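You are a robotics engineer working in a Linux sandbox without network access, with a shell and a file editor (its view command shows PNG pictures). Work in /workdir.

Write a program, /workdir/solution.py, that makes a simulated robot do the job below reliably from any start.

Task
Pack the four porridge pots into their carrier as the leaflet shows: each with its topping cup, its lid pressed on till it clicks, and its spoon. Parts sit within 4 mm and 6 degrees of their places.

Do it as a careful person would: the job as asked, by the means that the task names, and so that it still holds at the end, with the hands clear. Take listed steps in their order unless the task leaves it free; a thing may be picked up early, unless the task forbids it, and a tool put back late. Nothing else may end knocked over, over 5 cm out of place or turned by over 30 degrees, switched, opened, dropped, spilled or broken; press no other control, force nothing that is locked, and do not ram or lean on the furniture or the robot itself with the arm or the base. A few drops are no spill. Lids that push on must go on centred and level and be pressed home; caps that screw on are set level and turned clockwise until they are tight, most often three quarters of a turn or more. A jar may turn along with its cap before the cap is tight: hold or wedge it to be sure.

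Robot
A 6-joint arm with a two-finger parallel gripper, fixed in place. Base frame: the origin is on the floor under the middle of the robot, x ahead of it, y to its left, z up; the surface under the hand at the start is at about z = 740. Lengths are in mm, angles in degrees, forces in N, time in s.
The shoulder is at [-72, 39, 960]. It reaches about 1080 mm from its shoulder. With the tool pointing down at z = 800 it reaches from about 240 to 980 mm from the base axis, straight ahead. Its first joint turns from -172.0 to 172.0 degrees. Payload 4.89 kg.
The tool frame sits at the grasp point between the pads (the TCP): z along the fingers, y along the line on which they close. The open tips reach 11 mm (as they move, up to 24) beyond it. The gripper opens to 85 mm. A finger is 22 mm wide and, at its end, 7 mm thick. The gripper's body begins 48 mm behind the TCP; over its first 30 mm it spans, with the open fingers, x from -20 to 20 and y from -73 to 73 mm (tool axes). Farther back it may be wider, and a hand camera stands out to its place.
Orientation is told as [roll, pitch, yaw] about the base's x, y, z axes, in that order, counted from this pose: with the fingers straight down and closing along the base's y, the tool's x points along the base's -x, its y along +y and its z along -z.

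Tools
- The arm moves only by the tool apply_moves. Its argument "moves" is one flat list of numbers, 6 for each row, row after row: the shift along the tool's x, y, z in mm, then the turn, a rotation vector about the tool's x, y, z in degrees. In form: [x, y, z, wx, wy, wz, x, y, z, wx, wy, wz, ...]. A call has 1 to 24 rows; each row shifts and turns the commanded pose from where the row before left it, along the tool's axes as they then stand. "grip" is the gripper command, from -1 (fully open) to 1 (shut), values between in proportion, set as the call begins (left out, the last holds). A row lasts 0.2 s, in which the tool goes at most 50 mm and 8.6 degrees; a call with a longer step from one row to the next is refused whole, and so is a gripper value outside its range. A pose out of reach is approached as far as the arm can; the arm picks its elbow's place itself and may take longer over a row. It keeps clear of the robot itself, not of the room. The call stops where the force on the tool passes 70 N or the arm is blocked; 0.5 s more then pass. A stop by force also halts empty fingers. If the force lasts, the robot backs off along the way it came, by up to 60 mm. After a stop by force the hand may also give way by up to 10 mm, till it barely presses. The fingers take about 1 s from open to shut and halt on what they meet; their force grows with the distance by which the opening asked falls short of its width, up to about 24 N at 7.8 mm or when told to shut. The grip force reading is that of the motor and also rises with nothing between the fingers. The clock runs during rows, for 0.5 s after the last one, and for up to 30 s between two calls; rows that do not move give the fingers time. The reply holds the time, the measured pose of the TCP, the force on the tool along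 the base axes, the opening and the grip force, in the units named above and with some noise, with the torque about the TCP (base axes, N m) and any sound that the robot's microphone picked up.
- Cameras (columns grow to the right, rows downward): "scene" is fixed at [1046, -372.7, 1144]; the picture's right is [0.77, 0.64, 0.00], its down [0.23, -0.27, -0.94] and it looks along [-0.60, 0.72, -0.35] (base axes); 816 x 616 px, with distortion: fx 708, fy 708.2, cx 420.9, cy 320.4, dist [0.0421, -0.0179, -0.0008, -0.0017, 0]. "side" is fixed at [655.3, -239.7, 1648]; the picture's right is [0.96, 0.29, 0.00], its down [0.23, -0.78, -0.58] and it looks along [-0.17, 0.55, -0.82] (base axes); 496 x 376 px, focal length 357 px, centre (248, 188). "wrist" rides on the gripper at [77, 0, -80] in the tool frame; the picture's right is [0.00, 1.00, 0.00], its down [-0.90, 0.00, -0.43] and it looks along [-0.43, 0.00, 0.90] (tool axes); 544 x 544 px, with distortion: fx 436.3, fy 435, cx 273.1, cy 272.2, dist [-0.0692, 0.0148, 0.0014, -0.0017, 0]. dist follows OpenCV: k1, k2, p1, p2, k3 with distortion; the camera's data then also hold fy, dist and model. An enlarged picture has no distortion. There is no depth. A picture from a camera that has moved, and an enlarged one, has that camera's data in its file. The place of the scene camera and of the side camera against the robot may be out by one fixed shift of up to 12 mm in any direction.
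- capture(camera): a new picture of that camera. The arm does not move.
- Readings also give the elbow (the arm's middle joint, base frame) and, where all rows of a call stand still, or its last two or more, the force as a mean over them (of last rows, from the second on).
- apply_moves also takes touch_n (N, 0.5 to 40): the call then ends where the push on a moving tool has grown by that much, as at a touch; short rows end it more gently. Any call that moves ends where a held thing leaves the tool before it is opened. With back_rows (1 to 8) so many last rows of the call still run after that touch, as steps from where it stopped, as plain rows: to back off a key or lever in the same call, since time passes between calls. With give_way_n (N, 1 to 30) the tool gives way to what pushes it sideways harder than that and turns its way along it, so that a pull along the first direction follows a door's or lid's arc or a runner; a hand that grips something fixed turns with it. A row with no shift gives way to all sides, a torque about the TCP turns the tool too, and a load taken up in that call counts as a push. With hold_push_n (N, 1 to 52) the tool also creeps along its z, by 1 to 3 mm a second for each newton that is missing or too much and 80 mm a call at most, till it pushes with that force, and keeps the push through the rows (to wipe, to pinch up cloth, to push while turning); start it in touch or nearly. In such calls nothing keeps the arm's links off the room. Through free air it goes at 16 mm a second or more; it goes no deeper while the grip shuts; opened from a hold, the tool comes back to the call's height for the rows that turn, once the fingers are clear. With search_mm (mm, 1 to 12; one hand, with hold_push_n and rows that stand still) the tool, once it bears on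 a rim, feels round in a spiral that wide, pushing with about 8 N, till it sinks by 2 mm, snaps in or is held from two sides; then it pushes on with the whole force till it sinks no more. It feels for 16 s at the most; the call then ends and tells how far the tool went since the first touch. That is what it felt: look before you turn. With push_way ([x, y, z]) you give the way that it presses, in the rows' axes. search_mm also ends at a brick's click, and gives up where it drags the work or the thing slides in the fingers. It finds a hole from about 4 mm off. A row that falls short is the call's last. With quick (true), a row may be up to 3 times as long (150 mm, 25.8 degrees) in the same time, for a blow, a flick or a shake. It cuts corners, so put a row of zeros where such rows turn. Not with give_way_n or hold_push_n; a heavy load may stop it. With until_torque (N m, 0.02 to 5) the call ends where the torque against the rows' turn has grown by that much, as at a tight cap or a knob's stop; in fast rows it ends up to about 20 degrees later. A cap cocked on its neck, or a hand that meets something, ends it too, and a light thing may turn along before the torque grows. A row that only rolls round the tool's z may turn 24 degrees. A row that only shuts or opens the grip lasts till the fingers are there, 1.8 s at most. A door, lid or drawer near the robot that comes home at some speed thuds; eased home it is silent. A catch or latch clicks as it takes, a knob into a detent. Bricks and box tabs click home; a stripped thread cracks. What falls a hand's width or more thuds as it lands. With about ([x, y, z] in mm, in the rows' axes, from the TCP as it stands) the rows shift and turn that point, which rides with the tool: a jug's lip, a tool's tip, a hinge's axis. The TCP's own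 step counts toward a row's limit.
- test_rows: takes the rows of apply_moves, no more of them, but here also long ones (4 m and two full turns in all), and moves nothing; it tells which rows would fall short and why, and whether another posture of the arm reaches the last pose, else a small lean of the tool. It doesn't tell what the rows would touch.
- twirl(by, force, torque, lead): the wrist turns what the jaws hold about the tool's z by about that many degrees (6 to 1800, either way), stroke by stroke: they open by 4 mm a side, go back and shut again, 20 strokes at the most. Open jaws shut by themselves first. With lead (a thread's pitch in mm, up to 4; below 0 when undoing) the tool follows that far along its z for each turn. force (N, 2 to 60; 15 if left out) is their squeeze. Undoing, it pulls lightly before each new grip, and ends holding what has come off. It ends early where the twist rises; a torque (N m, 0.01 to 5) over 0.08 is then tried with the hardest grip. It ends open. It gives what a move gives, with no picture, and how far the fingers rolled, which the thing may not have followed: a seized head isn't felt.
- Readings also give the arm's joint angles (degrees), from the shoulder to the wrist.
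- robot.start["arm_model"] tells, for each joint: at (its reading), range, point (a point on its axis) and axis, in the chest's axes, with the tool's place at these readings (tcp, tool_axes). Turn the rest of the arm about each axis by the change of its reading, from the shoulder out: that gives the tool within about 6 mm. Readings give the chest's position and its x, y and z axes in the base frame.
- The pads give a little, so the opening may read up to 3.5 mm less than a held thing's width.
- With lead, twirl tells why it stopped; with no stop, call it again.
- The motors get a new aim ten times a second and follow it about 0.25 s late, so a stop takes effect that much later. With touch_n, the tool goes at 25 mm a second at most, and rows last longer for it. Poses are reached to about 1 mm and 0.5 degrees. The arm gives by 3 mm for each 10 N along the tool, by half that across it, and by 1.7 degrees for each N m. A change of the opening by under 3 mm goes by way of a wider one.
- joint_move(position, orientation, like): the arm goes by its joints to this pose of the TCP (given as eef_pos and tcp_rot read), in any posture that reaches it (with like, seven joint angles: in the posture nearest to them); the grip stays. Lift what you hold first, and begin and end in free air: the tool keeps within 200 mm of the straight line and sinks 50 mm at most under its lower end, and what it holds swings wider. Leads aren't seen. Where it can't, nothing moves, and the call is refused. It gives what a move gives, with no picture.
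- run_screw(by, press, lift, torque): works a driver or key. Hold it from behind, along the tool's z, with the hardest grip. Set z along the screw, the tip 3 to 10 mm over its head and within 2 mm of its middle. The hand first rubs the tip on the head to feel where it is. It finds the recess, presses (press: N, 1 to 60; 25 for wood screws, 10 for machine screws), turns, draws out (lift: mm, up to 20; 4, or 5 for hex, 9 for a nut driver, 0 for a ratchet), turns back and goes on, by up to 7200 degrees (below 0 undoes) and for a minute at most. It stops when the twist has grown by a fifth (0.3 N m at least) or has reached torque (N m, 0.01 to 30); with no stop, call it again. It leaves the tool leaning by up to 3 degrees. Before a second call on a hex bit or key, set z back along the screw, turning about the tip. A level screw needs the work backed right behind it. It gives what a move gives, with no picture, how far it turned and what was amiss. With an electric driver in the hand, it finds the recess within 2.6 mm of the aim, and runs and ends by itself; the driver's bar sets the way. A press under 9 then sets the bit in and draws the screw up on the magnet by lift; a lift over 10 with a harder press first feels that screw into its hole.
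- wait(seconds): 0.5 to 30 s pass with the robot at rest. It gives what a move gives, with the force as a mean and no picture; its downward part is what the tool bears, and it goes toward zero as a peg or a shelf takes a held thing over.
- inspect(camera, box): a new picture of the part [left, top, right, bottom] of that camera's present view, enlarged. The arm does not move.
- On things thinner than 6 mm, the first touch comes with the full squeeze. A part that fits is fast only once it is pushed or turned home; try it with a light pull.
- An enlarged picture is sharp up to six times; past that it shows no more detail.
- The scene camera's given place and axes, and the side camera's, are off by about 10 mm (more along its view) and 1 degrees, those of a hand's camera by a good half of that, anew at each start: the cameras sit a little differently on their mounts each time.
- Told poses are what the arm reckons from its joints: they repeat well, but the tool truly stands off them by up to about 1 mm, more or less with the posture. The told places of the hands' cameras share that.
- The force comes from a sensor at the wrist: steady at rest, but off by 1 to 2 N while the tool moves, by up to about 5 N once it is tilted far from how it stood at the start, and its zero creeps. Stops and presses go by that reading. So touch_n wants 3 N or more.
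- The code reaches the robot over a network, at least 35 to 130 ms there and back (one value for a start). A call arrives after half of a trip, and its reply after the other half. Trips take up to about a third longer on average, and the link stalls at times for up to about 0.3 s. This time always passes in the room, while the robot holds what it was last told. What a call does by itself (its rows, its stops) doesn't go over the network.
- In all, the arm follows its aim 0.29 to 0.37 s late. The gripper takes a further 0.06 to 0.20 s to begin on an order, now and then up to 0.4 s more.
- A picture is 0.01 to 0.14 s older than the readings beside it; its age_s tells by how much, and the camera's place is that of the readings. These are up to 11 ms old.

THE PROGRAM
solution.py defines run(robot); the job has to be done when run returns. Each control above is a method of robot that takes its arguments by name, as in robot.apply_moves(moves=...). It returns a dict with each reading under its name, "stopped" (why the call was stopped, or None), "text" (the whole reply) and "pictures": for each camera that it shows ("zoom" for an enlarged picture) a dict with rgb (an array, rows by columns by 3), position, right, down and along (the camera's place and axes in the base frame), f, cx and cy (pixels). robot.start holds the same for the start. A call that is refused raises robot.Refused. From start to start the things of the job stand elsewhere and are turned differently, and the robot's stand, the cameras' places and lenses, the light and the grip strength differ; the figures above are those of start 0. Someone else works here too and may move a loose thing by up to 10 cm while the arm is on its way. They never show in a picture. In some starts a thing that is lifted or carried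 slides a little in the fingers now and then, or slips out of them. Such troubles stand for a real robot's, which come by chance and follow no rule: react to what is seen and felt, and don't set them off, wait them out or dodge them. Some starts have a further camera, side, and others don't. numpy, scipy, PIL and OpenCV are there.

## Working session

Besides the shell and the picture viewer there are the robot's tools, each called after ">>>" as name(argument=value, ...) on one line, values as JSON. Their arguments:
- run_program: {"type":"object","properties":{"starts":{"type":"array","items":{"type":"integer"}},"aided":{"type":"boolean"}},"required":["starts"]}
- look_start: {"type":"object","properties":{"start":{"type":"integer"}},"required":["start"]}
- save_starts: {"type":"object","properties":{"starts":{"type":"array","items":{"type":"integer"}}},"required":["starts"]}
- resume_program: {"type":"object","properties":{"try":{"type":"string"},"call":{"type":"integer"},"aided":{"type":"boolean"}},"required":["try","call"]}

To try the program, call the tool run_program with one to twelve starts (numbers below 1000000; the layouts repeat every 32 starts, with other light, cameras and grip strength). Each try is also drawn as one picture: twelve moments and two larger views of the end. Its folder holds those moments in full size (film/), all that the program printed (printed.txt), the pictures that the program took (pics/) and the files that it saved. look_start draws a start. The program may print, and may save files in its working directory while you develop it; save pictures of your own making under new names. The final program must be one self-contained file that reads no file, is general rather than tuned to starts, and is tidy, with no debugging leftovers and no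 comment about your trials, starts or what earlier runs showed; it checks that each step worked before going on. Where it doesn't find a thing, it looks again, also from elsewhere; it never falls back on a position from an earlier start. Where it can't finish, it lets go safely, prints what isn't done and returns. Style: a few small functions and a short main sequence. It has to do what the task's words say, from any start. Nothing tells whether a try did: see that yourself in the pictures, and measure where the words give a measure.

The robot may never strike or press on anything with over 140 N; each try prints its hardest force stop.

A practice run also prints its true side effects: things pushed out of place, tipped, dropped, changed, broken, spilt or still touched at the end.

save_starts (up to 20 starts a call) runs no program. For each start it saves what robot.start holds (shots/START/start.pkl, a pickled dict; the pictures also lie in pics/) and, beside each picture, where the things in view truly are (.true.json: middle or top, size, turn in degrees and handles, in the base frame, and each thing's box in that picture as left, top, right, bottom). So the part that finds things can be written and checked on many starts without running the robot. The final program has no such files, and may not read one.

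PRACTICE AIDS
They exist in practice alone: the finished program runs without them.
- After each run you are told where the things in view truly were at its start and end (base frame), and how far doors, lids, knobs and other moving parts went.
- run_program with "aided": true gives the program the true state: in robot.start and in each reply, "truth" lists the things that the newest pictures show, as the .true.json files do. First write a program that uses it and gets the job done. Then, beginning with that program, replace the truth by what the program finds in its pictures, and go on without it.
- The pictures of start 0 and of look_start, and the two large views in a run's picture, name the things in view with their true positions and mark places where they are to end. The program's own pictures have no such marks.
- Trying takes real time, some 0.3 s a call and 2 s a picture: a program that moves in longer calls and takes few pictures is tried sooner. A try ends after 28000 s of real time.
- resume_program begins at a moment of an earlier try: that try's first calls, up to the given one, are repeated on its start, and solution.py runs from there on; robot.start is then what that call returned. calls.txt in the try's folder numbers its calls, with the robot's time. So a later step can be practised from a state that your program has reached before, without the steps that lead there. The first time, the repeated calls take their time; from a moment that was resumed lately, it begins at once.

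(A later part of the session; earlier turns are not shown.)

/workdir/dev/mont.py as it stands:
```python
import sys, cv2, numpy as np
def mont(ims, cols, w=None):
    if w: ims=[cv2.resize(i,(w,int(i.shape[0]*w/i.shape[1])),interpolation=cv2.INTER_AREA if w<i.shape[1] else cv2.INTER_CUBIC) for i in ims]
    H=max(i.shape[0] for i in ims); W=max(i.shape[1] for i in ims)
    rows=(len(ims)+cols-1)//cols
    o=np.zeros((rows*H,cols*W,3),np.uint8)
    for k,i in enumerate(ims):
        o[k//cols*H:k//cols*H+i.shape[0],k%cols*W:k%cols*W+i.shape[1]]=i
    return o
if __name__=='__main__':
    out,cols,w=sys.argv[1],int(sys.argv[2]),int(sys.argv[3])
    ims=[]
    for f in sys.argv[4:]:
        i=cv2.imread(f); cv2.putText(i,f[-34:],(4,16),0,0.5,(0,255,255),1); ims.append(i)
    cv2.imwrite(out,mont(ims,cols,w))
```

View /workdir/view/a.png

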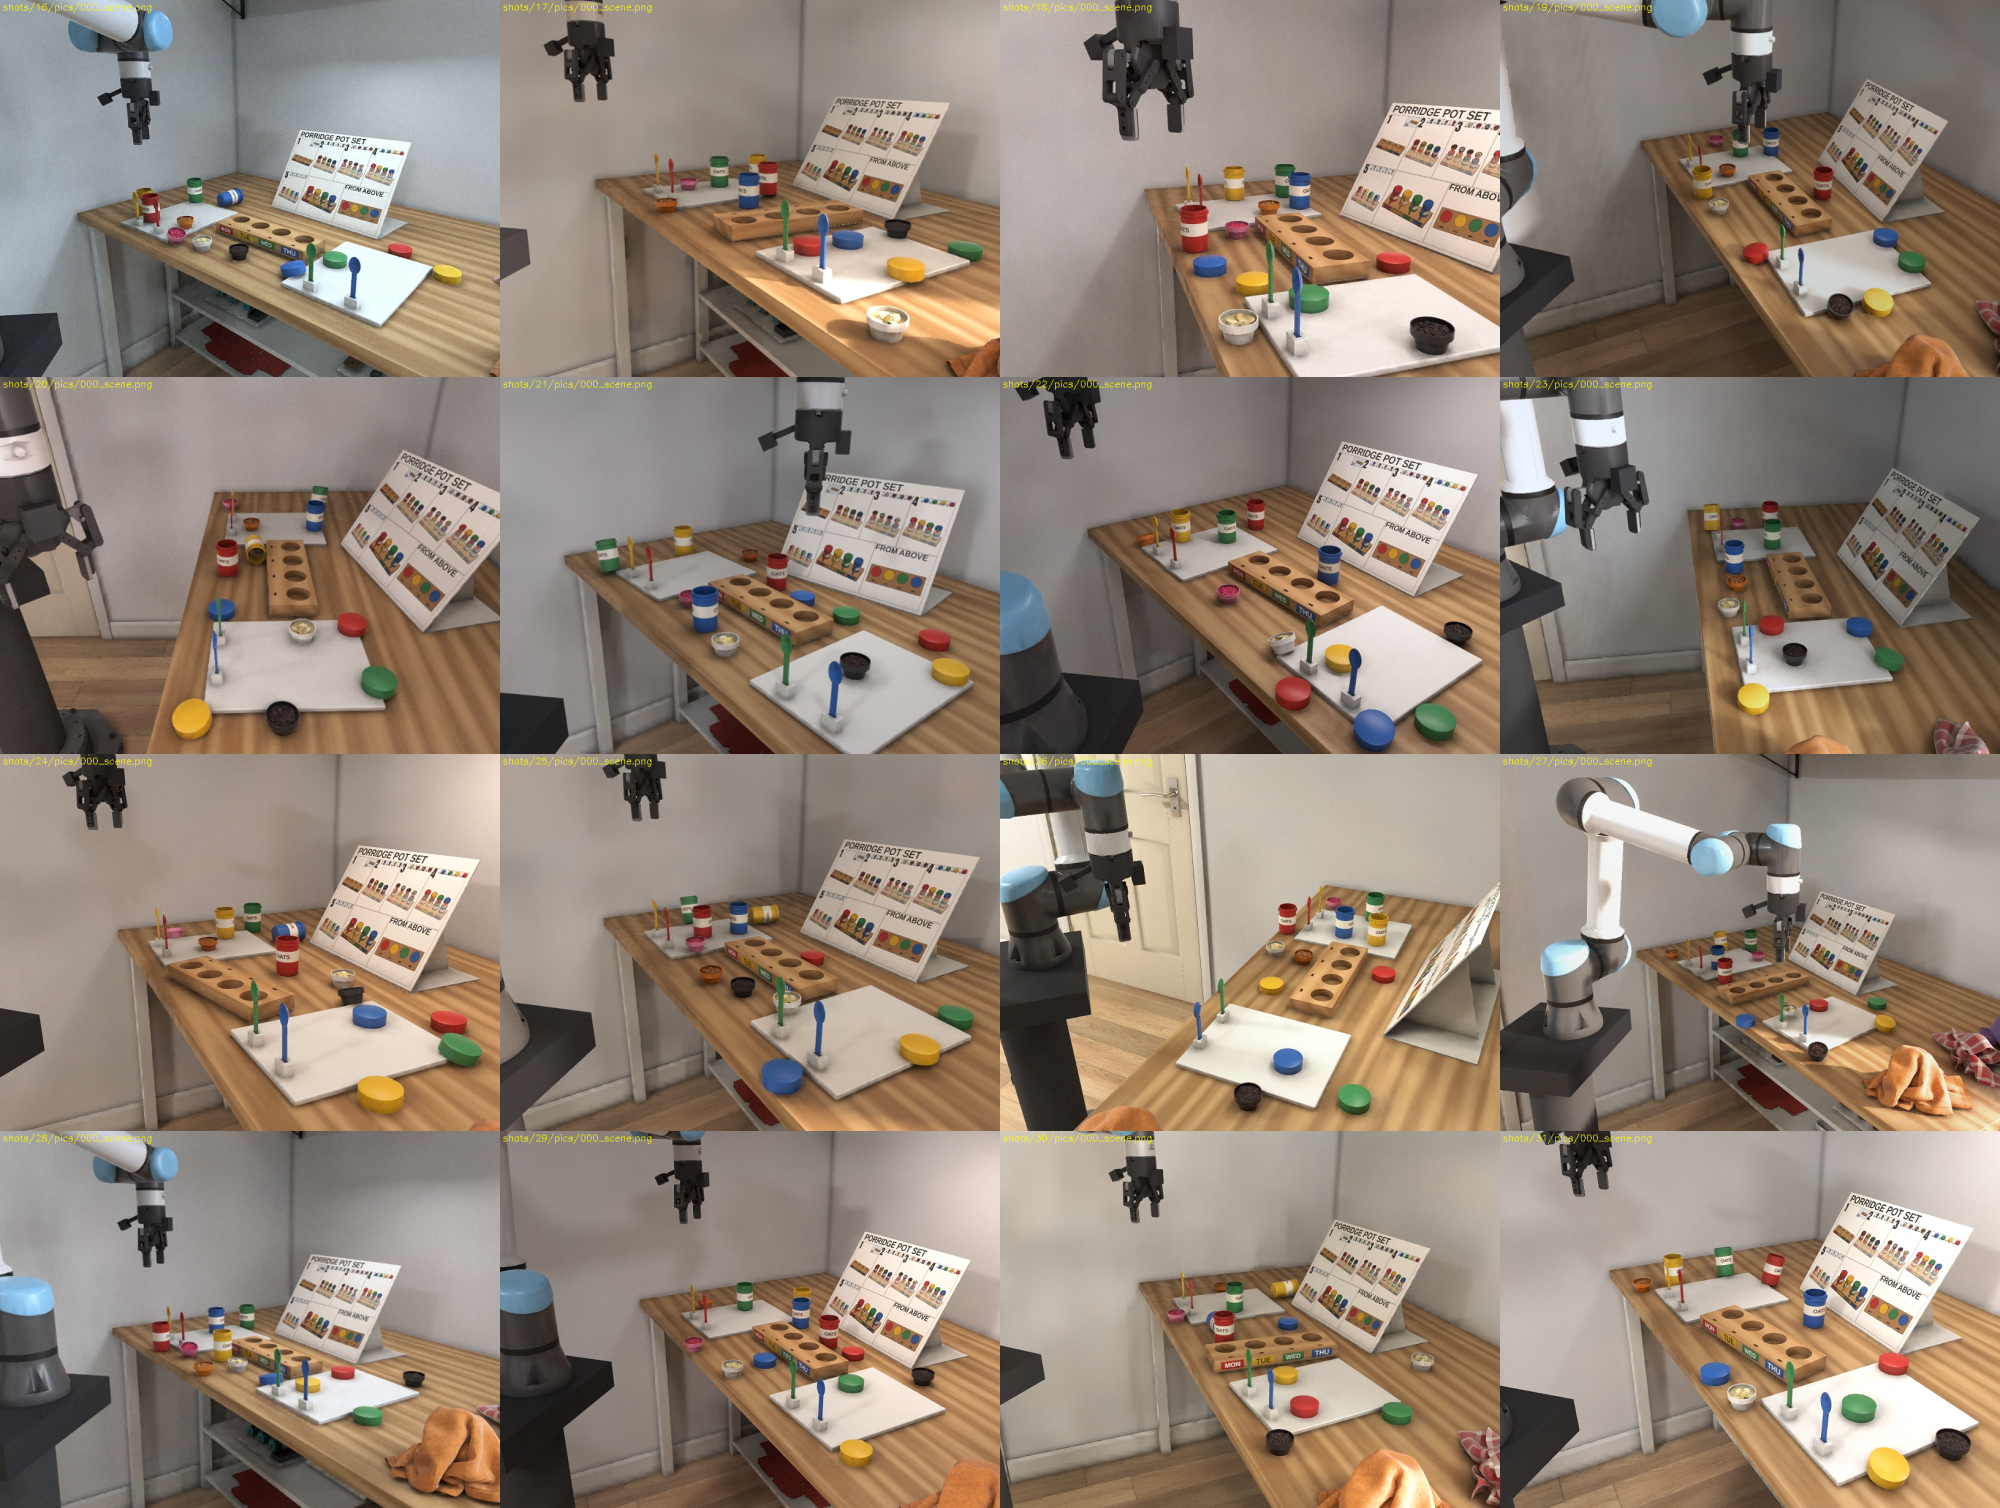

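```bash
cd /workdir; cat > dev/base.py <<'E'
import numpy as np, cv2, pickle
from scipy.spatial.transform import Rotation as Rot
R0=np.diag([-1.,1,-1])
def pose(r):
    return np.array(r['eef_pos'],float), Rot.from_euler('xyz',r['tcp_rot'],degrees=True).as_matrix()@R0
def down(yaw,pitch=0):
    return Rot.from_euler('z',yaw,degrees=True).as_matrix()@Rot.from_euler('y',pitch,degrees=True).as_matrix()@R0
class Arm:
    def __init__(s,robot):
        s.robot=robot; s.r=robot.start; s.p,s.R=pose(s.r)
    def rows(s,p,R,step=45,turn=8):
        rv=Rot.from_matrix(s.R.T@R).as_rotvec()
        n=max(1,int(np.ceil(max(np.linalg.norm(p-s.p)/step,np.degrees(np.linalg.norm(rv))/turn))))
        out=[];Rk=s.R
        for k in range(n):
            out.append(list(Rk.T@(p-s.p)/n)+list(np.degrees(rv)/n)); Rk=Rk@Rot.from_rotvec(rv/n).as_matrix()
        return out
    def go(s,p,R=None,step=45,turn=8,still=0,**kw):
        p=np.array(p,float); R=s.R if R is None else R
        rows=s.rows(p,R,step,turn)+[[0]*6]*still
        for i in range(0,len(rows),24):
            s.r=s.robot.apply_moves(moves=[float(v) for r in rows[i:i+24] for v in r],**kw)
            if s.r['stopped']: break
        s.p,s.R=pose(s.r)
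        print('go',np.round(p,1),'->',s.r['text'].replace('\n',' | '))
        return s.r
E
cat dev/base.py > solution.py; cat >> solution.py <<'E'
def run(robot):
    a=Arm(robot)
    r=robot.inspect(camera='scene',box=[500,160,740,410]); print(r['text'], r.keys(), r['pictures'].keys())
    a.go([560,480,1080],down(45,-25))
    print(a.r.keys(), a.r['pictures'].keys())
    a.go([600,600,1000],down(45,-35))
    r=robot.capture(camera='wrist')
    r=robot.inspect(camera='wrist',box=[0,60,272,332])
    r=robot.inspect(camera='wrist',box=[272,60,544,332])
    a.go([583,562,1000],down(49,25))
    r=robot.capture(camera='wrist')
E
```

```text
(no output)
```

>>> run_program(starts=[1])

```text
start 1: the program ran to its end; ended at 7 s after 8 calls; force stops 0; side effects: none; picture: runs/004_start1/film.png
truly, at the start (base frame, mm): pot carrier middle [583.0, 562.0, 756.0], turned 49.0 degrees; porridge pot middle [348.0, 791.0, 792.0], turned -151.0 degrees; hazelnut cup middle [481.0, 773.0, 764.0], turned -135.0 degrees; porridge spoon middle [297.0, 644.0, 804.0], turned -39.0 degrees; porridge pot middle [260.0, 850.0, 792.0], turned 150.0 degrees; chocolate cup middle [837.0, 220.0, 764.0], turned -131.0 degrees; porridge spoon middle [219.0, 707.0, 804.0], turned -39.0 degrees; porridge pot middle [314.0, 971.0, 787.0], turned -104.0 degrees; raspberry cup middle [386.0, 885.0, 764.0], turned -3.0 degrees; porridge spoon middle [683.0, 276.0, 804.0], turned -47.0 degrees; porridge pot middle [472.0, 622.0, 782.0], turned 35.0 degrees; banana cup middle [582.0, 361.0, 754.0], turned -151.0 degrees; porridge spoon middle [752.0, 203.0, 804.0], turned -47.0 degrees; pot lid middle [690.0, 426.0, 750.0], turned -164.0 degrees; pot lid middle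 [772.0, 130.0, 755.0], turned -94.0 degrees; pot lid middle [955.0, 482.0, 750.0], turned 160.0 degrees
truly, at the end (base frame, mm): pot carrier middle [583.0, 562.0, 756.0], turned 49.0 degrees; porridge pot middle [348.0, 791.0, 792.0], turned -151.0 degrees; hazelnut cup middle [481.0, 773.0, 764.0], turned -135.0 degrees; porridge spoon middle [297.0, 644.0, 804.0], turned -39.0 degrees; porridge pot middle [260.0, 850.0, 792.0], turned 150.0 degrees; chocolate cup middle [837.0, 220.0, 764.0], turned -131.0 degrees; porridge spoon middle [219.0, 707.0, 804.0], turned -39.0 degrees; porridge pot middle [314.0, 971.0, 787.0], turned -104.0 degrees; raspberry cup middle [386.0, 885.0, 764.0], turned -3.0 degrees; porridge spoon middle [683.0, 276.0, 804.0], turned -47.0 degrees; porridge pot middle [472.0, 622.0, 782.0], turned 35.0 degrees; banana cup middle [582.0, 361.0, 754.0], turned -151.0 degrees; porridge spoon middle [752.0, 203.0, 804.0], turned -47.0 degrees; pot lid middle [690.0, 426.0, 750.0], turned -164.0 degrees; pot lid middle [772.0, 130.0, 755.0], turned -94.0 degrees; pot lid middle [955.0, 482.0, 750.0], turned 160.0 degrees
2.45 times; it has an f, cx and cy of its own dict_keys(['stopped', 'text', '2.45 times; it has an f, cx and cy of its own', 'pictures']) dict_keys(['zoom'])
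go [ 560.  480. 1080.] -> time_s: 3.0 | eef_pos: [559.6, 480.0, 1079.7] | tcp_rot: [-0.1, -25.1, 45.1] | ft_force: [-1.3, 0.2, -0.4] | torque: [-0.04, -0.19, -0.03] | width: 85.1 | gripper_force: 0.0 | joint angles: [30.6, 14.8, 0.0, 92.0, 131.2, 84.1, -13.1] | elbow: [150.0, 60.7, 1371.1] | joints allow a turn about the tool's z of: [180.0, -160.0] | chest position: [0.1, 0.0, 959.9] | chest axes: [[1.0, 0.0001, 0.0], [-0.0001, 1.0, 0.0], [0.0, 0.0, 1.0]]
dict_keys(['stopped', 'text', 'time_s', 'eef_pos', 'tcp_rot', 'ft_force', 'torque', 'width', 'gripper_force', 'joint angles', 'elbow', "joints allow a turn about the tool's z of", 'chest position', 'chest axes', 'pictures']) dict_keys([])
go [ 600.  600. 1000.] -> time_s: 4.5 | eef_pos: [600.6, 599.7, 999.8] | tcp_rot: [0.0, -34.4, 44.9] | ft_force: [-1.8, 0.6, -0.7] | torque: [-0.06, -0.25, -0.08] | width: 85.1 | gripper_force: 0.1 | joint angles: [37.1, 32.0, 0.0, 85.0, 151.1, 85.6, -6.5] | elbow: [235.0, 140.9, 1321.0] | joints allow a turn about the tool's z of: [180.0, -160.0] | chest position: [0.1, 0.1, 959.9] | chest axes: [[1.0, 0.0001, 0.0], [-0.0001, 1.0, -0.0001], [0.0, 0.0001, 1.0]]
go [ 583.  562. 1000.] -> time_s: 7.2 | eef_pos: [584.1, 563.4, 1000.2] | tcp_rot: [0.0, 22.6, 48.9] | ft_force: [1.5, 1.2, -0.9] | torque: [-0.15, 0.22, -0.06] | width: 85.1 | gripper_force: 0.1 | joint angles: [38.3, 66.6, 0.0, 3.5, 47.9, 94.0, -9.7] | elbow: [362.0, 247.1, 1127.8] | joints allow a turn about the tool's z of: [180.0, -160.0] | chest position: [0.3, 0.3, 959.9] | chest axes: [[1.0, 0.0, -0.0003], [0.0, 1.0, -0.0003], [0.0003, 0.0003, 1.0]]
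```

```bash
cd /workdir; ls runs/004_start1 runs/004_start1/pics; cat runs/004_start1/calls.txt; cat runs/004_start1/pics/*zoom.json; python3 dev/mont.py view/a.png 3 660 $(ls runs/004_start1/pics/*.png | grep -v 000_)
```

```text
runs/004_start1:
calls.txt
film
film.png
pics
printed.txt
solution.py

runs/004_start1/pics:
000_scene.json
000_scene.png
000_side.json
000_side.png
000_wrist.json
000_wrist.png
001_zoom.json
001_zoom.png
004_wrist.json
004_wrist.png
005_zoom.json
005_zoom.png
006_zoom.json
006_zoom.png
009_wrist.json
009_wrist.png
1 0.1 s inspect
2 3.0 s apply_moves
3 4.5 s apply_moves
4 4.6 s capture
5 4.7 s inspect
6 4.8 s inspect
7 7.2 s apply_moves
8 7.3 s capture
{"position": [1189.2, -549.4, 1318.3], "right": [0.8666, 0.4989, 0.0], "down": [0.1899, -0.3299, -0.9247], "along": [-0.4614, 0.8014, -0.3807], "f": 2066.1, "cx": -78.8, "cy": 392.4, "age_s": 0.052}{"position": [524.4, 522.4, 1021.7], "right": [-0.7055, 0.7087, 0.0001], "down": [0.3537, 0.3521, 0.8665], "along": [0.6141, 0.6113, -0.4991], "f": 837.8, "cx": 545.3, "cy": 426.3, "age_s": 0.021}{"position": [524.5, 522.3, 1021.7], "right": [-0.7055, 0.7087, 0.0002], "down": [0.3534, 0.3517, 0.8668], "along": [0.6142, 0.6116, -0.4986], "f": 832.8, "cx": 2.0, "cy": 426.1, "age_s": 0.051}
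```

View /workdir/view/a.png

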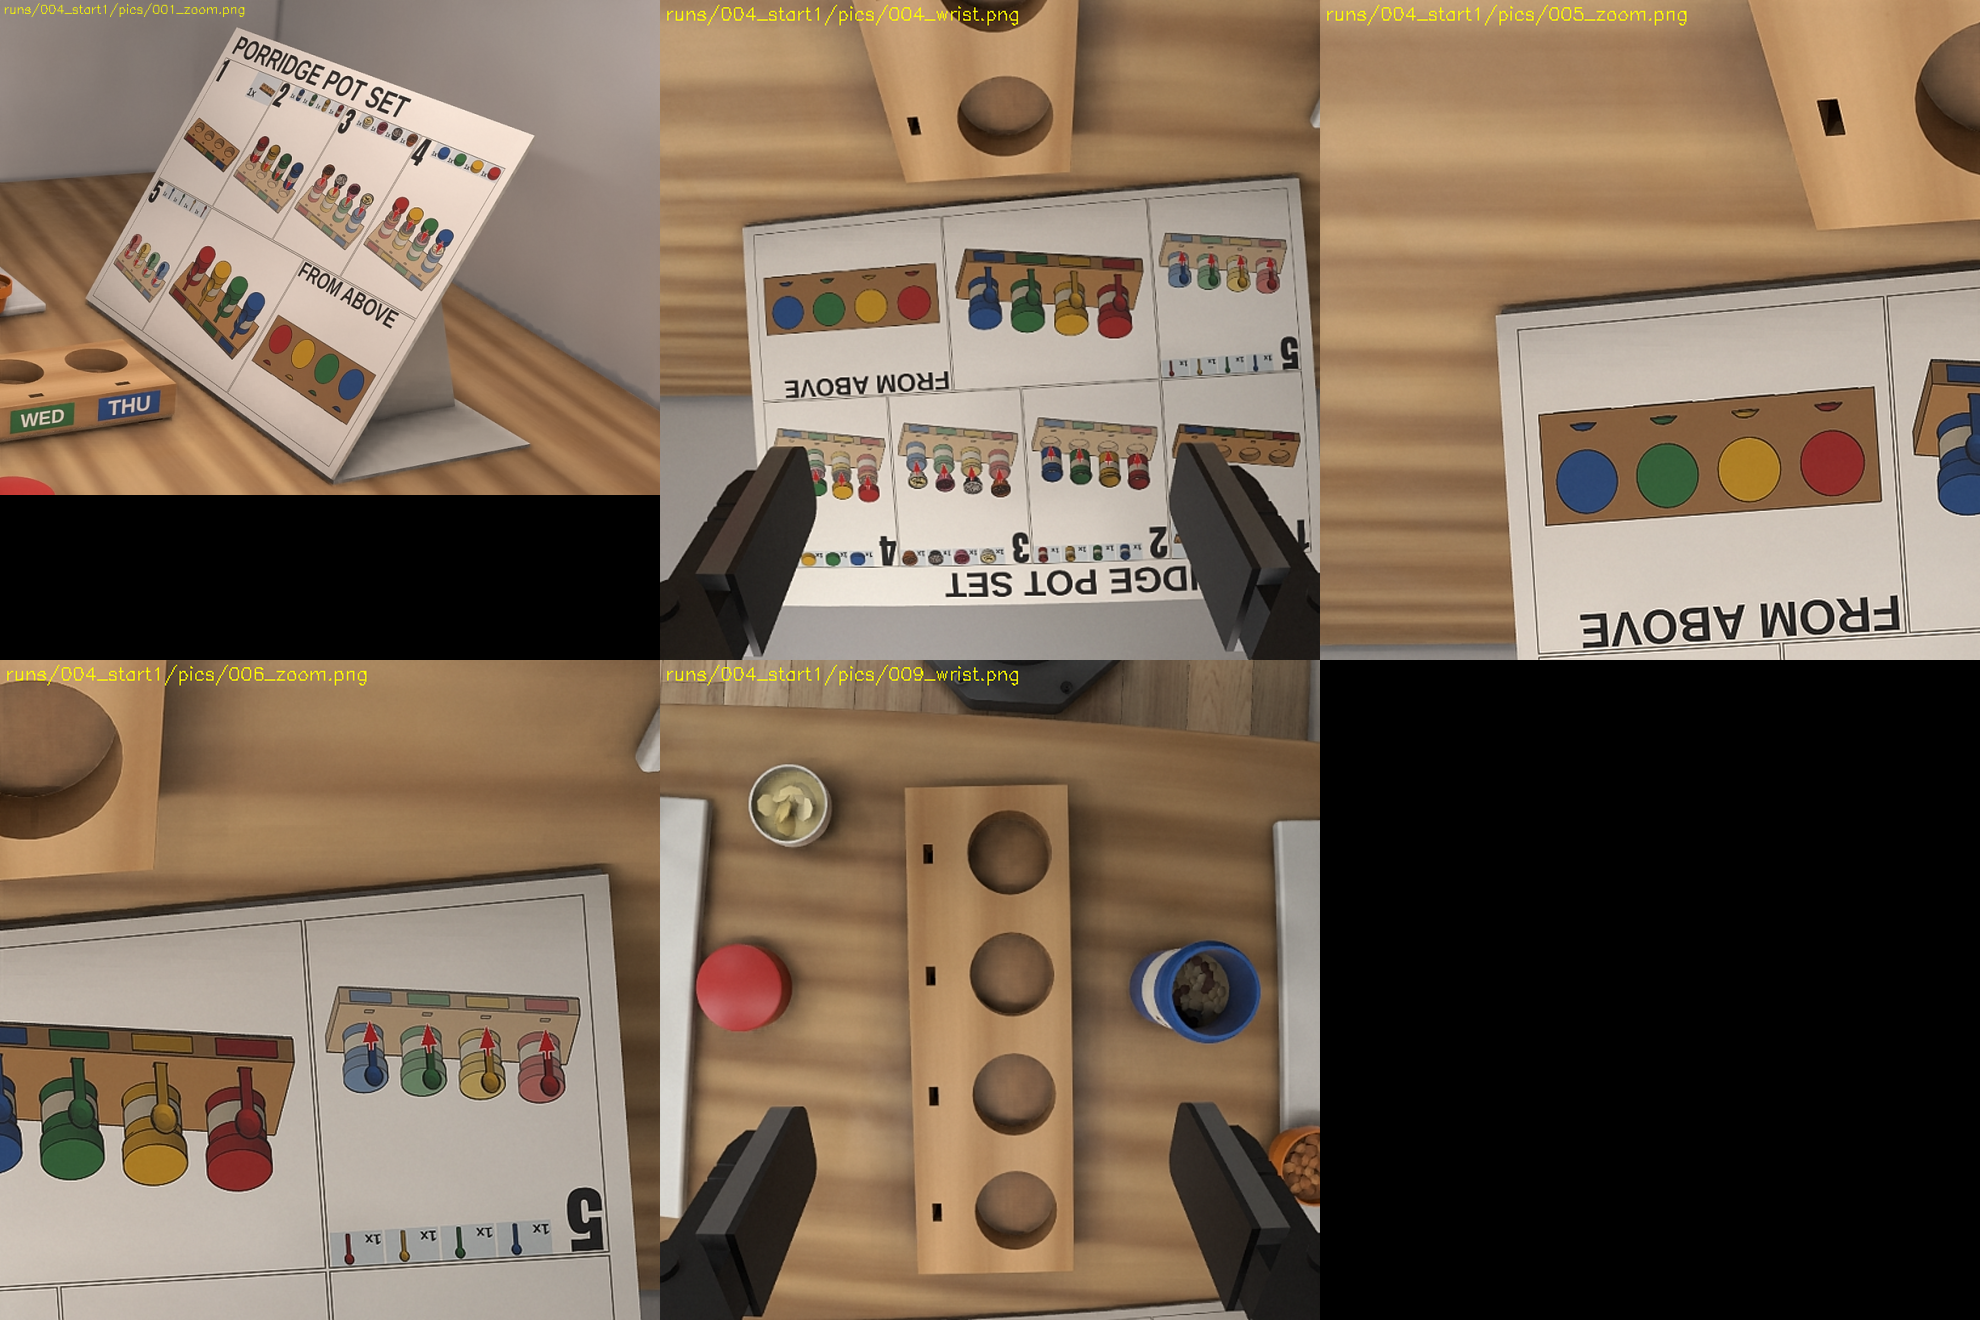

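View /workdir/runs/004_start1/film.png

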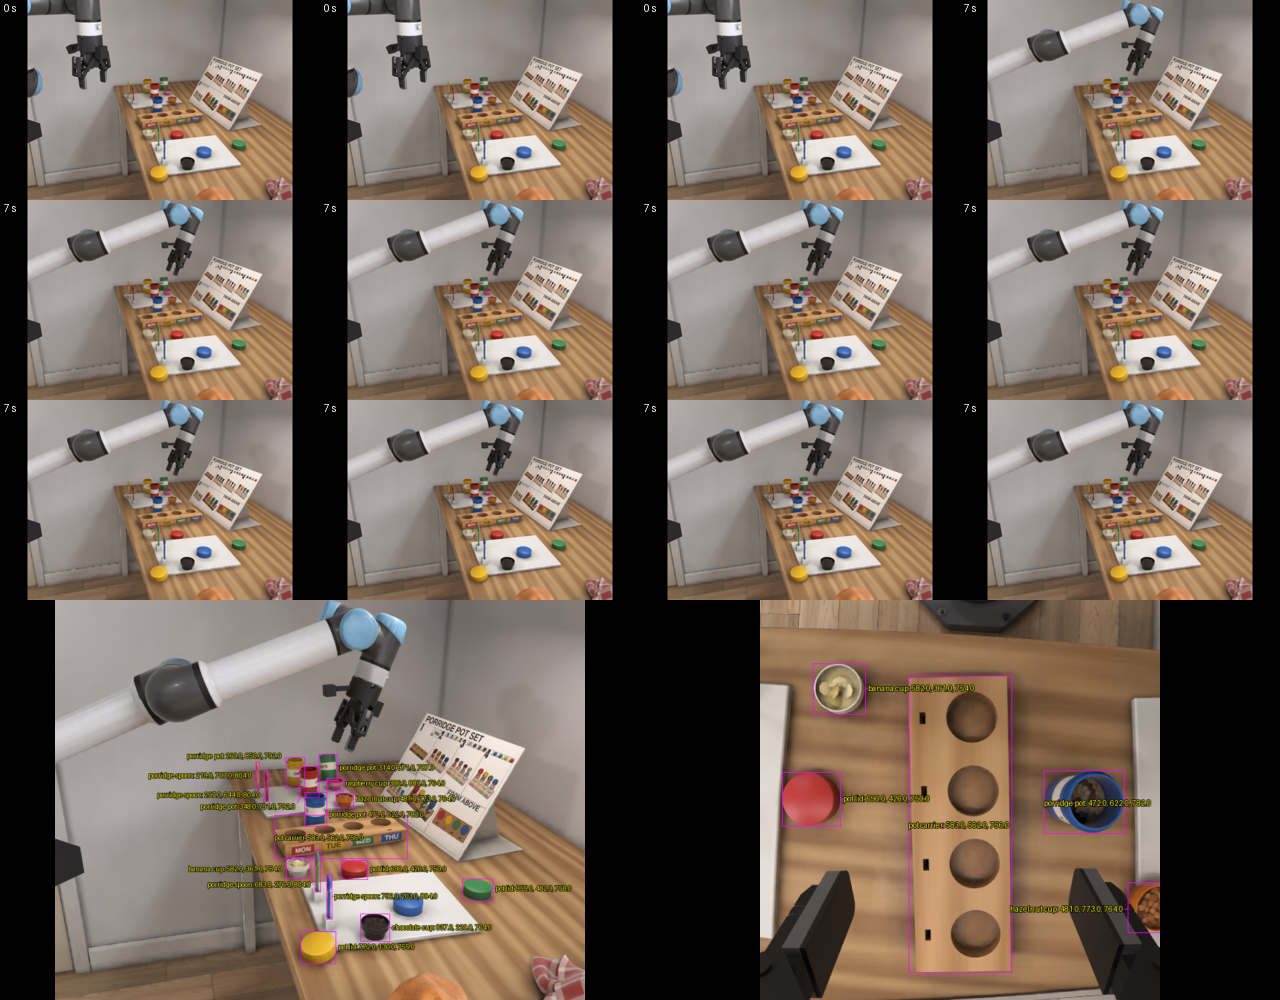

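```bash
cd /workdir; cat dev/base.py > solution.py; cat >> solution.py <<'E'
def proj(c,P):
    d=np.asarray(P)-c['position']; z=d@c['along']
    return np.array([c['cx']+c['f']*(d@c['right'])/z,c['cy']+c['f']*(d@c['down'])/z])
def run(robot):
    c=robot.start['pictures']['scene']; im=c['rgb']
    hsv=cv2.cvtColor(im,cv2.COLOR_RGB2HSV)
    import json
    T=robot.start['truth']; print(T if isinstance(T,dict) else T[:2])
    r=robot.inspect(camera='scene',box=[480,100,815,420])
    r=robot.inspect(camera='scene',box=[600,150,790,290])
E
```

```text
(no output)
```

>>> run_program(starts=[2,4,7,9,11,13,21,45], aided=true)

```text
start 2: the program ran to its end; ended at 0 s after 2 calls; force stops 0; side effects: none; picture: runs/005_start2/film.png
truly, at the start (base frame, mm): pot carrier middle [550.0, 538.0, 756.0], turned 22.0 degrees; porridge pot middle [231.0, 542.0, 782.0], turned -167.0 degrees; hazelnut cup middle [232.0, 800.0, 764.0], turned 6.0 degrees; porridge spoon middle [216.0, 648.0, 804.0], turned -52.0 degrees; porridge pot middle [224.0, 962.0, 767.0], turned -141.0 degrees; chocolate cup middle [749.0, 234.0, 764.0], turned 70.0 degrees; porridge spoon middle [153.0, 726.0, 804.0], turned -52.0 degrees; porridge pot middle [386.0, 920.0, 787.0], turned -156.0 degrees; raspberry cup middle [424.0, 652.0, 754.0], turned -127.0 degrees; porridge spoon middle [602.0, 288.0, 804.0], turned -45.0 degrees; porridge pot middle [390.0, 747.0, 792.0], turned -8.0 degrees; banana cup middle [698.0, 446.0, 764.0], turned 104.0 degrees; porridge spoon middle [672.0, 217.0, 804.0], turned -45.0 degrees; pot lid middle [913.0, 324.0, 755.0], turned -86.0 degrees; pot lid middle [786.0, 505.0, 759.0], turned -63.0 degrees; pot lid middle [841.0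, 409.0, 760.0], turned -166.0 degrees
truly, at the end (base frame, mm): pot carrier middle [550.0, 538.0, 756.0], turned 22.0 degrees; porridge pot middle [231.0, 542.0, 782.0], turned -167.0 degrees; hazelnut cup middle [232.0, 800.0, 764.0], turned 6.0 degrees; porridge spoon middle [216.0, 648.0, 804.0], turned -52.0 degrees; porridge pot middle [224.0, 962.0, 767.0], turned -141.0 degrees; chocolate cup middle [749.0, 234.0, 764.0], turned 70.0 degrees; porridge spoon middle [153.0, 726.0, 804.0], turned -52.0 degrees; porridge pot middle [386.0, 920.0, 787.0], turned -156.0 degrees; raspberry cup middle [424.0, 652.0, 754.0], turned -127.0 degrees; porridge spoon middle [602.0, 288.0, 804.0], turned -45.0 degrees; porridge pot middle [390.0, 747.0, 792.0], turned -8.0 degrees; banana cup middle [698.0, 446.0, 764.0], turned 104.0 degrees; porridge spoon middle [672.0, 217.0, 804.0], turned -45.0 degrees; pot lid middle [913.0, 324.0, 755.0], turned -86.0 degrees; pot lid middle [786.0, 505.0, 759.0], turned -63.0 degrees; pot lid middle [841.0, 409.0, 760.0], turned -166.0 degrees
[{'name': 'pot carrier', 'centre': [550.0, 538.0, 756.0], 'size': [320.0, 104.0, 33.0], 'yaw': 22.0, 'tilt': 0, 'foot_top_z': [740.0, 773.0]}, {'name': 'porridge pot', 'centre': [231.0, 542.0, 782.0], 'size': [58.0, 58.0, 85.0], 'yaw': -167.0, 'tilt': 0, 'foot_top_z': [740.0, 825.0]}]

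start 4: the program ran to its end; ended at 0 s after 2 calls; force stops 0; side effects: none; picture: runs/005_start4/film.png
truly, at the start (base frame, mm): pot carrier middle [499.0, 467.0, 756.0], turned -45.0 degrees; porridge pot middle [74.0, 598.0, 782.0], turned -124.0 degrees; hazelnut cup middle [208.0, 651.0, 764.0], turned 52.0 degrees; porridge spoon middle [213.0, 535.0, 804.0], turned -45.0 degrees; porridge pot middle [409.0, 798.0, 782.0], turned -28.0 degrees; chocolate cup middle [664.0, 295.0, 764.0], turned 20.0 degrees; porridge spoon middle [142.0, 606.0, 804.0], turned -45.0 degrees; porridge pot middle [184.0, 782.0, 787.0], turned -128.0 degrees; raspberry cup middle [472.0, 659.0, 754.0], turned 49.0 degrees; porridge spoon middle [573.0, 159.0, 804.0], turned -45.0 degrees; porridge pot middle [349.0, 482.0, 782.0], turned 133.0 degrees; banana cup middle [383.0, 381.0, 754.0], turned 42.0 degrees; porridge spoon middle [644.0, 89.0, 804.0], turned -45.0 degrees; pot lid middle [713.0, 401.0, 756.0], turned 116.0 degrees; pot lid middle [800.0, 273.0, 760.0], turned -125.0 degrees; pot lid middle [870.0, 167.0, 750.0], turned 155.0 degrees
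truly, at the end (base frame, mm): pot carrier middle [499.0, 467.0, 756.0], turned -45.0 degrees; porridge pot middle [74.0, 598.0, 782.0], turned -124.0 degrees; hazelnut cup middle [208.0, 651.0, 764.0], turned 52.0 degrees; porridge spoon middle [213.0, 535.0, 804.0], turned -45.0 degrees; porridge pot middle [409.0, 798.0, 782.0], turned -28.0 degrees; chocolate cup middle [664.0, 295.0, 764.0], turned 20.0 degrees; porridge spoon middle [142.0, 606.0, 804.0], turned -45.0 degrees; porridge pot middle [184.0, 782.0, 787.0], turned -128.0 degrees; raspberry cup middle [472.0, 659.0, 754.0], turned 49.0 degrees; porridge spoon middle [573.0, 159.0, 804.0], turned -45.0 degrees; porridge pot middle [349.0, 482.0, 782.0], turned 133.0 degrees; banana cup middle [383.0, 381.0, 754.0], turned 42.0 degrees; porridge spoon middle [644.0, 89.0, 804.0], turned -45.0 degrees; pot lid middle [713.0, 401.0, 756.0], turned 116.0 degrees; pot lid middle [800.0, 273.0, 760.0], turned -125.0 degrees; pot lid middle [870.0, 167.0, 750.0], turned 155.0 degrees
[{'name': 'pot carrier', 'centre': [499.0, 467.0, 756.0], 'size': [320.0, 104.0, 33.0], 'yaw': -45.0, 'tilt': 0, 'foot_top_z': [740.0, 773.0]}, {'name': 'porridge pot', 'centre': [74.0, 598.0, 782.0], 'size': [58.0, 58.0, 85.0], 'yaw': -124.0, 'tilt': 0, 'foot_top_z': [740.0, 825.0]}]

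start 7: the program ran to its end; ended at 0 s after 2 calls; force stops 0; side effects: none; picture: runs/005_start7/film.png
truly, at the start (base frame, mm): pot carrier middle [520.0, 475.0, 756.0], turned -125.0 degrees; porridge pot middle [345.0, 665.0, 792.0], turned 59.0 degrees; hazelnut cup middle [152.0, 587.0, 754.0], turned -138.0 degrees; porridge spoon middle [248.0, 588.0, 804.0], turned -45.0 degrees; porridge pot middle [264.0, 484.0, 782.0], turned -12.0 degrees; chocolate cup middle [571.0, 322.0, 754.0], turned 167.0 degrees; porridge spoon middle [177.0, 659.0, 804.0], turned -45.0 degrees; porridge pot middle [225.0, 909.0, 767.0], turned -140.0 degrees; raspberry cup middle [171.0, 770.0, 759.0], turned 56.0 degrees; porridge spoon middle [602.0, 217.0, 804.0], turned -45.0 degrees; porridge pot middle [403.0, 599.0, 782.0], turned -56.0 degrees; banana cup middle [808.0, 333.0, 764.0], turned -63.0 degrees; porridge spoon middle [672.0, 146.0, 804.0], turned -45.0 degrees; pot lid middle [874.0, 402.0, 750.0], turned 39.0 degrees; pot lid middle [757.0, 248.0, 760.0], turned 118.0 degrees; pot lid middle [891.0, 250.0, 757.0], turned -11.0 degrees
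truly, at the end (base frame, mm): pot carrier middle [520.0, 475.0, 756.0], turned -125.0 degrees; porridge pot middle [345.0, 665.0, 792.0], turned 59.0 degrees; hazelnut cup middle [152.0, 587.0, 754.0], turned -138.0 degrees; porridge spoon middle [248.0, 588.0, 804.0], turned -45.0 degrees; porridge pot middle [264.0, 484.0, 782.0], turned -12.0 degrees; chocolate cup middle [571.0, 322.0, 754.0], turned 167.0 degrees; porridge spoon middle [177.0, 659.0, 804.0], turned -45.0 degrees; porridge pot middle [225.0, 909.0, 767.0], turned -140.0 degrees; raspberry cup middle [171.0, 770.0, 759.0], turned 56.0 degrees; porridge spoon middle [602.0, 217.0, 804.0], turned -45.0 degrees; porridge pot middle [403.0, 599.0, 782.0], turned -56.0 degrees; banana cup middle [808.0, 333.0, 764.0], turned -63.0 degrees; porridge spoon middle [672.0, 146.0, 804.0], turned -45.0 degrees; pot lid middle [874.0, 402.0, 750.0], turned 39.0 degrees; pot lid middle [757.0, 248.0, 760.0], turned 118.0 degrees; pot lid middle [891.0, 250.0, 757.0], turned -11.0 degrees
[{'name': 'pot carrier', 'centre': [520.0, 475.0, 756.0], 'size': [320.0, 104.0, 33.0], 'yaw': -125.0, 'tilt': 0, 'foot_top_z': [740.0, 773.0]}, {'name': 'porridge pot', 'centre': [345.0, 665.0, 792.0], 'size': [58.0, 58.0, 85.0], 'yaw': 59.0, 'tilt': 0, 'foot_top_z': [750.0, 835.0]}]

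start 9: the program ran to its end; ended at 0 s after 2 calls; force stops 0; side effects: none; picture: runs/005_start9/film.png
truly, at the start (base frame, mm): pot carrier middle [451.0, 423.0, 756.0], turned 41.0 degrees; porridge pot middle [160.0, 692.0, 782.0], turned 113.0 degrees; hazelnut cup middle [501.0, 267.0, 754.0], turned 88.0 degrees; porridge spoon middle [248.0, 500.0, 804.0], turned -45.0 degrees; porridge pot middle [278.0, 738.0, 792.0], turned -28.0 degrees; chocolate cup middle [611.0, 68.0, 754.0], turned 125.0 degrees; porridge spoon middle [177.0, 571.0, 804.0], turned -45.0 degrees; porridge pot middle [299.0, 568.0, 792.0], turned -10.0 degrees; raspberry cup middle [207.0, 465.0, 754.0], turned -165.0 degrees; porridge spoon middle [602.0, 146.0, 804.0], turned -45.0 degrees; porridge pot middle [420.0, 829.0, 767.0], turned 138.0 degrees; banana cup middle [695.0, 442.0, 754.0], turned -136.0 degrees; porridge spoon middle [672.0, 76.0, 804.0], turned -45.0 degrees; pot lid middle [760.0, 210.0, 760.0], turned -46.0 degrees; pot lid middle [899.0, 154.0, 750.0], turned 103.0 degrees; pot lid middle [810.0, 72.0, 750.0], turned 172.0 degrees
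truly, at the end (base frame, mm): pot carrier middle [451.0, 423.0, 756.0], turned 41.0 degrees; porridge pot middle [160.0, 692.0, 782.0], turned 113.0 degrees; hazelnut cup middle [501.0, 267.0, 754.0], turned 88.0 degrees; porridge spoon middle [248.0, 500.0, 804.0], turned -45.0 degrees; porridge pot middle [278.0, 738.0, 792.0], turned -28.0 degrees; chocolate cup middle [611.0, 68.0, 754.0], turned 125.0 degrees; porridge spoon middle [177.0, 571.0, 804.0], turned -45.0 degrees; porridge pot middle [299.0, 568.0, 792.0], turned -10.0 degrees; raspberry cup middle [207.0, 465.0, 754.0], turned -165.0 degrees; porridge spoon middle [602.0, 146.0, 804.0], turned -45.0 degrees; porridge pot middle [420.0, 829.0, 767.0], turned 138.0 degrees; banana cup middle [695.0, 442.0, 754.0], turned -136.0 degrees; porridge spoon middle [672.0, 76.0, 804.0], turned -45.0 degrees; pot lid middle [760.0, 210.0, 760.0], turned -46.0 degrees; pot lid middle [899.0, 154.0, 750.0], turned 103.0 degrees; pot lid middle [810.0, 72.0, 750.0], turned 172.0 degrees
[{'name': 'pot carrier', 'centre': [451.0, 423.0, 756.0], 'size': [320.0, 104.0, 33.0], 'yaw': 41.0, 'tilt': 0, 'foot_top_z': [740.0, 773.0]}, {'name': 'porridge pot', 'centre': [160.0, 692.0, 782.0], 'size': [58.0, 58.0, 85.0], 'yaw': 113.0, 'tilt': 0, 'foot_top_z': [740.0, 825.0]}]

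start 11: the program ran to its end; ended at 0 s after 2 calls; force stops 0; side effects: none; picture: runs/005_start11/film.png
truly, at the start (base frame, mm): pot carrier middle [454.0, 494.0, 756.0], turned -46.0 degrees; porridge pot middle [462.0, 677.0, 782.0], turned 62.0 degrees; hazelnut cup middle [256.0, 446.0, 754.0], turned -12.0 degrees; porridge spoon middle [177.0, 570.0, 804.0], turned -45.0 degrees; porridge pot middle [152.0, 892.0, 767.0], turned -145.0 degrees; chocolate cup middle [616.0, 35.0, 759.0], turned -147.0 degrees; porridge spoon middle [107.0, 641.0, 804.0], turned -45.0 degrees; porridge pot middle [362.0, 830.0, 782.0], turned -128.0 degrees; raspberry cup middle [188.0, 721.0, 764.0], turned 142.0 degrees; porridge spoon middle [537.0, 181.0, 804.0], turned -48.0 degrees; porridge pot middle [393.0, 740.0, 792.0], turned 157.0 degrees; banana cup middle [355.0, 379.0, 754.0], turned 47.0 degrees; porridge spoon middle [603.0, 107.0, 804.0], turned -48.0 degrees; pot lid middle [667.0, 434.0, 750.0], turned 54.0 degrees; pot lid middle [596.0, 214.0, 760.0], turned 77.0 degrees; pot lid middle [849.0, 371.0, 750.0], turned -153.0 degrees
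truly, at the end (base frame, mm): pot carrier middle [454.0, 494.0, 756.0], turned -46.0 degrees; porridge pot middle [462.0, 677.0, 782.0], turned 62.0 degrees; hazelnut cup middle [256.0, 446.0, 754.0], turned -12.0 degrees; porridge spoon middle [177.0, 570.0, 804.0], turned -45.0 degrees; porridge pot middle [152.0, 892.0, 767.0], turned -145.0 degrees; chocolate cup middle [616.0, 35.0, 759.0], turned -147.0 degrees; porridge spoon middle [107.0, 641.0, 804.0], turned -45.0 degrees; porridge pot middle [362.0, 830.0, 782.0], turned -128.0 degrees; raspberry cup middle [188.0, 721.0, 764.0], turned 142.0 degrees; porridge spoon middle [537.0, 181.0, 804.0], turned -48.0 degrees; porridge pot middle [393.0, 740.0, 792.0], turned 157.0 degrees; banana cup middle [355.0, 379.0, 754.0], turned 47.0 degrees; porridge spoon middle [603.0, 107.0, 804.0], turned -48.0 degrees; pot lid middle [667.0, 434.0, 750.0], turned 54.0 degrees; pot lid middle [596.0, 214.0, 760.0], turned 77.0 degrees; pot lid middle [849.0, 371.0, 750.0], turned -153.0 degrees
[{'name': 'pot carrier', 'centre': [454.0, 494.0, 756.0], 'size': [320.0, 104.0, 33.0], 'yaw': -46.0, 'tilt': 0, 'foot_top_z': [740.0, 773.0]}, {'name': 'porridge pot', 'centre': [462.0, 677.0, 782.0], 'size': [58.0, 58.0, 85.0], 'yaw': 62.0, 'tilt': 0, 'foot_top_z': [740.0, 825.0]}]

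start 13: the program ran to its end; ended at 0 s after 2 calls; force stops 0; side effects: none; picture: runs/005_start13/film.png
truly, at the start (base frame, mm): pot carrier middle [541.0, 442.0, 756.0], turned -48.0 degrees; porridge pot middle [355.0, 330.0, 782.0], turned 136.0 degrees; hazelnut cup middle [462.0, 360.0, 754.0], turned -129.0 degrees; porridge spoon middle [229.0, 503.0, 804.0], turned -40.0 degrees; porridge pot middle [153.0, 721.0, 782.0], turned -156.0 degrees; chocolate cup middle [693.0, -13.0, 754.0], turned -155.0 degrees; porridge spoon middle [152.0, 568.0, 804.0], turned -40.0 degrees; porridge pot middle [360.0, 847.0, 767.0], turned 137.0 degrees; raspberry cup middle [471.0, 738.0, 754.0], turned 113.0 degrees; porridge spoon middle [602.0, 146.0, 804.0], turned -45.0 degrees; porridge pot middle [220.0, 652.0, 792.0], turned -112.0 degrees; banana cup middle [440.0, 269.0, 754.0], turned -123.0 degrees; porridge spoon middle [672.0, 76.0, 804.0], turned -45.0 degrees; pot lid middle [762.0, 189.0, 760.0], turned -132.0 degrees; pot lid middle [672.0, 231.0, 760.0], turned -108.0 degrees; pot lid middle [907.0, 164.0, 750.0], turned 113.0 degrees
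truly, at the end (base frame, mm): pot carrier middle [541.0, 442.0, 756.0], turned -48.0 degrees; porridge pot middle [355.0, 330.0, 782.0], turned 136.0 degrees; hazelnut cup middle [462.0, 360.0, 754.0], turned -129.0 degrees; porridge spoon middle [229.0, 503.0, 804.0], turned -40.0 degrees; porridge pot middle [153.0, 721.0, 782.0], turned -156.0 degrees; chocolate cup middle [693.0, -13.0, 754.0], turned -155.0 degrees; porridge spoon middle [152.0, 568.0, 804.0], turned -40.0 degrees; porridge pot middle [360.0, 847.0, 767.0], turned 137.0 degrees; raspberry cup middle [471.0, 738.0, 754.0], turned 113.0 degrees; porridge spoon middle [602.0, 146.0, 804.0], turned -45.0 degrees; porridge pot middle [220.0, 652.0, 792.0], turned -112.0 degrees; banana cup middle [440.0, 269.0, 754.0], turned -123.0 degrees; porridge spoon middle [672.0, 76.0, 804.0], turned -45.0 degrees; pot lid middle [762.0, 189.0, 760.0], turned -132.0 degrees; pot lid middle [672.0, 231.0, 760.0], turned -108.0 degrees; pot lid middle [907.0, 164.0, 750.0], turned 113.0 degrees
[{'name': 'pot carrier', 'centre': [541.0, 442.0, 756.0], 'size': [320.0, 104.0, 33.0], 'yaw': -48.0, 'tilt': 0, 'foot_top_z': [740.0, 773.0]}, {'name': 'porridge pot', 'centre': [355.0, 330.0, 782.0], 'size': [58.0, 58.0, 85.0], 'yaw': 136.0, 'tilt': 0, 'foot_top_z': [740.0, 825.0]}]

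start 21: the program ran to its end; ended at 0 s after 2 calls; force stops 0; side effects: none; picture: runs/005_start21/film.png
truly, at the start (base frame, mm): pot carrier middle [392.0, 574.0, 756.0], turned -45.0 degrees; porridge pot middle [404.0, 723.0, 782.0], turned -78.0 degrees; hazelnut cup middle [306.0, 920.0, 754.0], turned 66.0 degrees; porridge spoon middle [103.0, 645.0, 804.0], turned -42.0 degrees; porridge pot middle [98.0, 941.0, 782.0], turned 17.0 degrees; chocolate cup middle [574.0, 333.0, 764.0], turned -106.0 degrees; porridge spoon middle [29.0, 712.0, 804.0], turned -42.0 degrees; porridge pot middle [-56.0, 760.0, 787.0], turned 72.0 degrees; raspberry cup middle [217.0, 585.0, 754.0], turned 154.0 degrees; porridge spoon middle [462.0, 256.0, 804.0], turned -43.0 degrees; porridge pot middle [278.0, 477.0, 782.0], turned -175.0 degrees; banana cup middle [338.0, 388.0, 754.0], turned -154.0 degrees; porridge spoon middle [535.0, 188.0, 804.0], turned -43.0 degrees; pot lid middle [740.0, 484.0, 750.0], turned -135.0 degrees; pot lid middle [736.0, 351.0, 760.0], turned -120.0 degrees; pot lid middle [572.0, 567.0, 750.0], turned 79.0 degrees
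truly, at the end (base frame, mm): pot carrier middle [392.0, 574.0, 756.0], turned -45.0 degrees; porridge pot middle [404.0, 723.0, 782.0], turned -78.0 degrees; hazelnut cup middle [306.0, 920.0, 754.0], turned 66.0 degrees; porridge spoon middle [103.0, 645.0, 804.0], turned -42.0 degrees; porridge pot middle [98.0, 941.0, 782.0], turned 17.0 degrees; chocolate cup middle [574.0, 333.0, 764.0], turned -106.0 degrees; porridge spoon middle [29.0, 712.0, 804.0], turned -42.0 degrees; porridge pot middle [-56.0, 760.0, 787.0], turned 72.0 degrees; raspberry cup middle [217.0, 585.0, 754.0], turned 154.0 degrees; porridge spoon middle [462.0, 256.0, 804.0], turned -43.0 degrees; porridge pot middle [278.0, 477.0, 782.0], turned -175.0 degrees; banana cup middle [338.0, 388.0, 754.0], turned -154.0 degrees; porridge spoon middle [535.0, 188.0, 804.0], turned -43.0 degrees; pot lid middle [740.0, 484.0, 750.0], turned -135.0 degrees; pot lid middle [736.0, 351.0, 760.0], turned -120.0 degrees; pot lid middle [572.0, 567.0, 750.0], turned 79.0 degrees
[{'name': 'pot carrier', 'centre': [392.0, 574.0, 756.0], 'size': [320.0, 104.0, 33.0], 'yaw': -45.0, 'tilt': 0, 'foot_top_z': [740.0, 773.0]}, {'name': 'porridge pot', 'centre': [404.0, 723.0, 782.0], 'size': [58.0, 58.0, 85.0], 'yaw': -78.0, 'tilt': 0, 'foot_top_z': [740.0, 825.0]}]

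start 45: the program ran to its end; ended at 0 s after 2 calls; force stops 0; side effects: none; picture: runs/005_start45/film.png
truly, at the start (base frame, mm): pot carrier middle [541.0, 442.0, 756.0], turned -48.0 degrees; porridge pot middle [355.0, 330.0, 782.0], turned 136.0 degrees; hazelnut cup middle [462.0, 360.0, 754.0], turned -129.0 degrees; porridge spoon middle [229.0, 503.0, 804.0], turned -40.0 degrees; porridge pot middle [153.0, 721.0, 782.0], turned -156.0 degrees; chocolate cup middle [693.0, -13.0, 754.0], turned -155.0 degrees; porridge spoon middle [152.0, 568.0, 804.0], turned -40.0 degrees; porridge pot middle [360.0, 847.0, 767.0], turned 137.0 degrees; raspberry cup middle [471.0, 738.0, 754.0], turned 113.0 degrees; porridge spoon middle [602.0, 146.0, 804.0], turned -45.0 degrees; porridge pot middle [220.0, 652.0, 792.0], turned -112.0 degrees; banana cup middle [440.0, 269.0, 754.0], turned -123.0 degrees; porridge spoon middle [672.0, 76.0, 804.0], turned -45.0 degrees; pot lid middle [762.0, 189.0, 760.0], turned -132.0 degrees; pot lid middle [672.0, 231.0, 760.0], turned -108.0 degrees; pot lid middle [907.0, 164.0, 750.0], turned 113.0 degrees
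truly, at the end (base frame, mm): pot carrier middle [541.0, 442.0, 756.0], turned -48.0 degrees; porridge pot middle [355.0, 330.0, 782.0], turned 136.0 degrees; hazelnut cup middle [462.0, 360.0, 754.0], turned -129.0 degrees; porridge spoon middle [229.0, 503.0, 804.0], turned -40.0 degrees; porridge pot middle [153.0, 721.0, 782.0], turned -156.0 degrees; chocolate cup middle [693.0, -13.0, 754.0], turned -155.0 degrees; porridge spoon middle [152.0, 568.0, 804.0], turned -40.0 degrees; porridge pot middle [360.0, 847.0, 767.0], turned 137.0 degrees; raspberry cup middle [471.0, 738.0, 754.0], turned 113.0 degrees; porridge spoon middle [602.0, 146.0, 804.0], turned -45.0 degrees; porridge pot middle [220.0, 652.0, 792.0], turned -112.0 degrees; banana cup middle [440.0, 269.0, 754.0], turned -123.0 degrees; porridge spoon middle [672.0, 76.0, 804.0], turned -45.0 degrees; pot lid middle [762.0, 189.0, 760.0], turned -132.0 degrees; pot lid middle [672.0, 231.0, 760.0], turned -108.0 degrees; pot lid middle [907.0, 164.0, 750.0], turned 113.0 degrees
[{'name': 'pot carrier', 'centre': [541.0, 442.0, 756.0], 'size': [320.0, 104.0, 33.0], 'yaw': -48.0, 'tilt': 0, 'foot_top_z': [740.0, 773.0]}, {'name': 'porridge pot', 'centre': [355.0, 330.0, 782.0], 'size': [58.0, 58.0, 85.0], 'yaw': 136.0, 'tilt': 0, 'foot_top_z': [740.0, 825.0]}]
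```

```bash
cd /workdir; python3 dev/mont.py view/a.png 3 660 $(for s in 2 4 7 9 11 13; do ls runs/005_start$s/pics/002_zoom.png; done)
```

```text
(no output)
```

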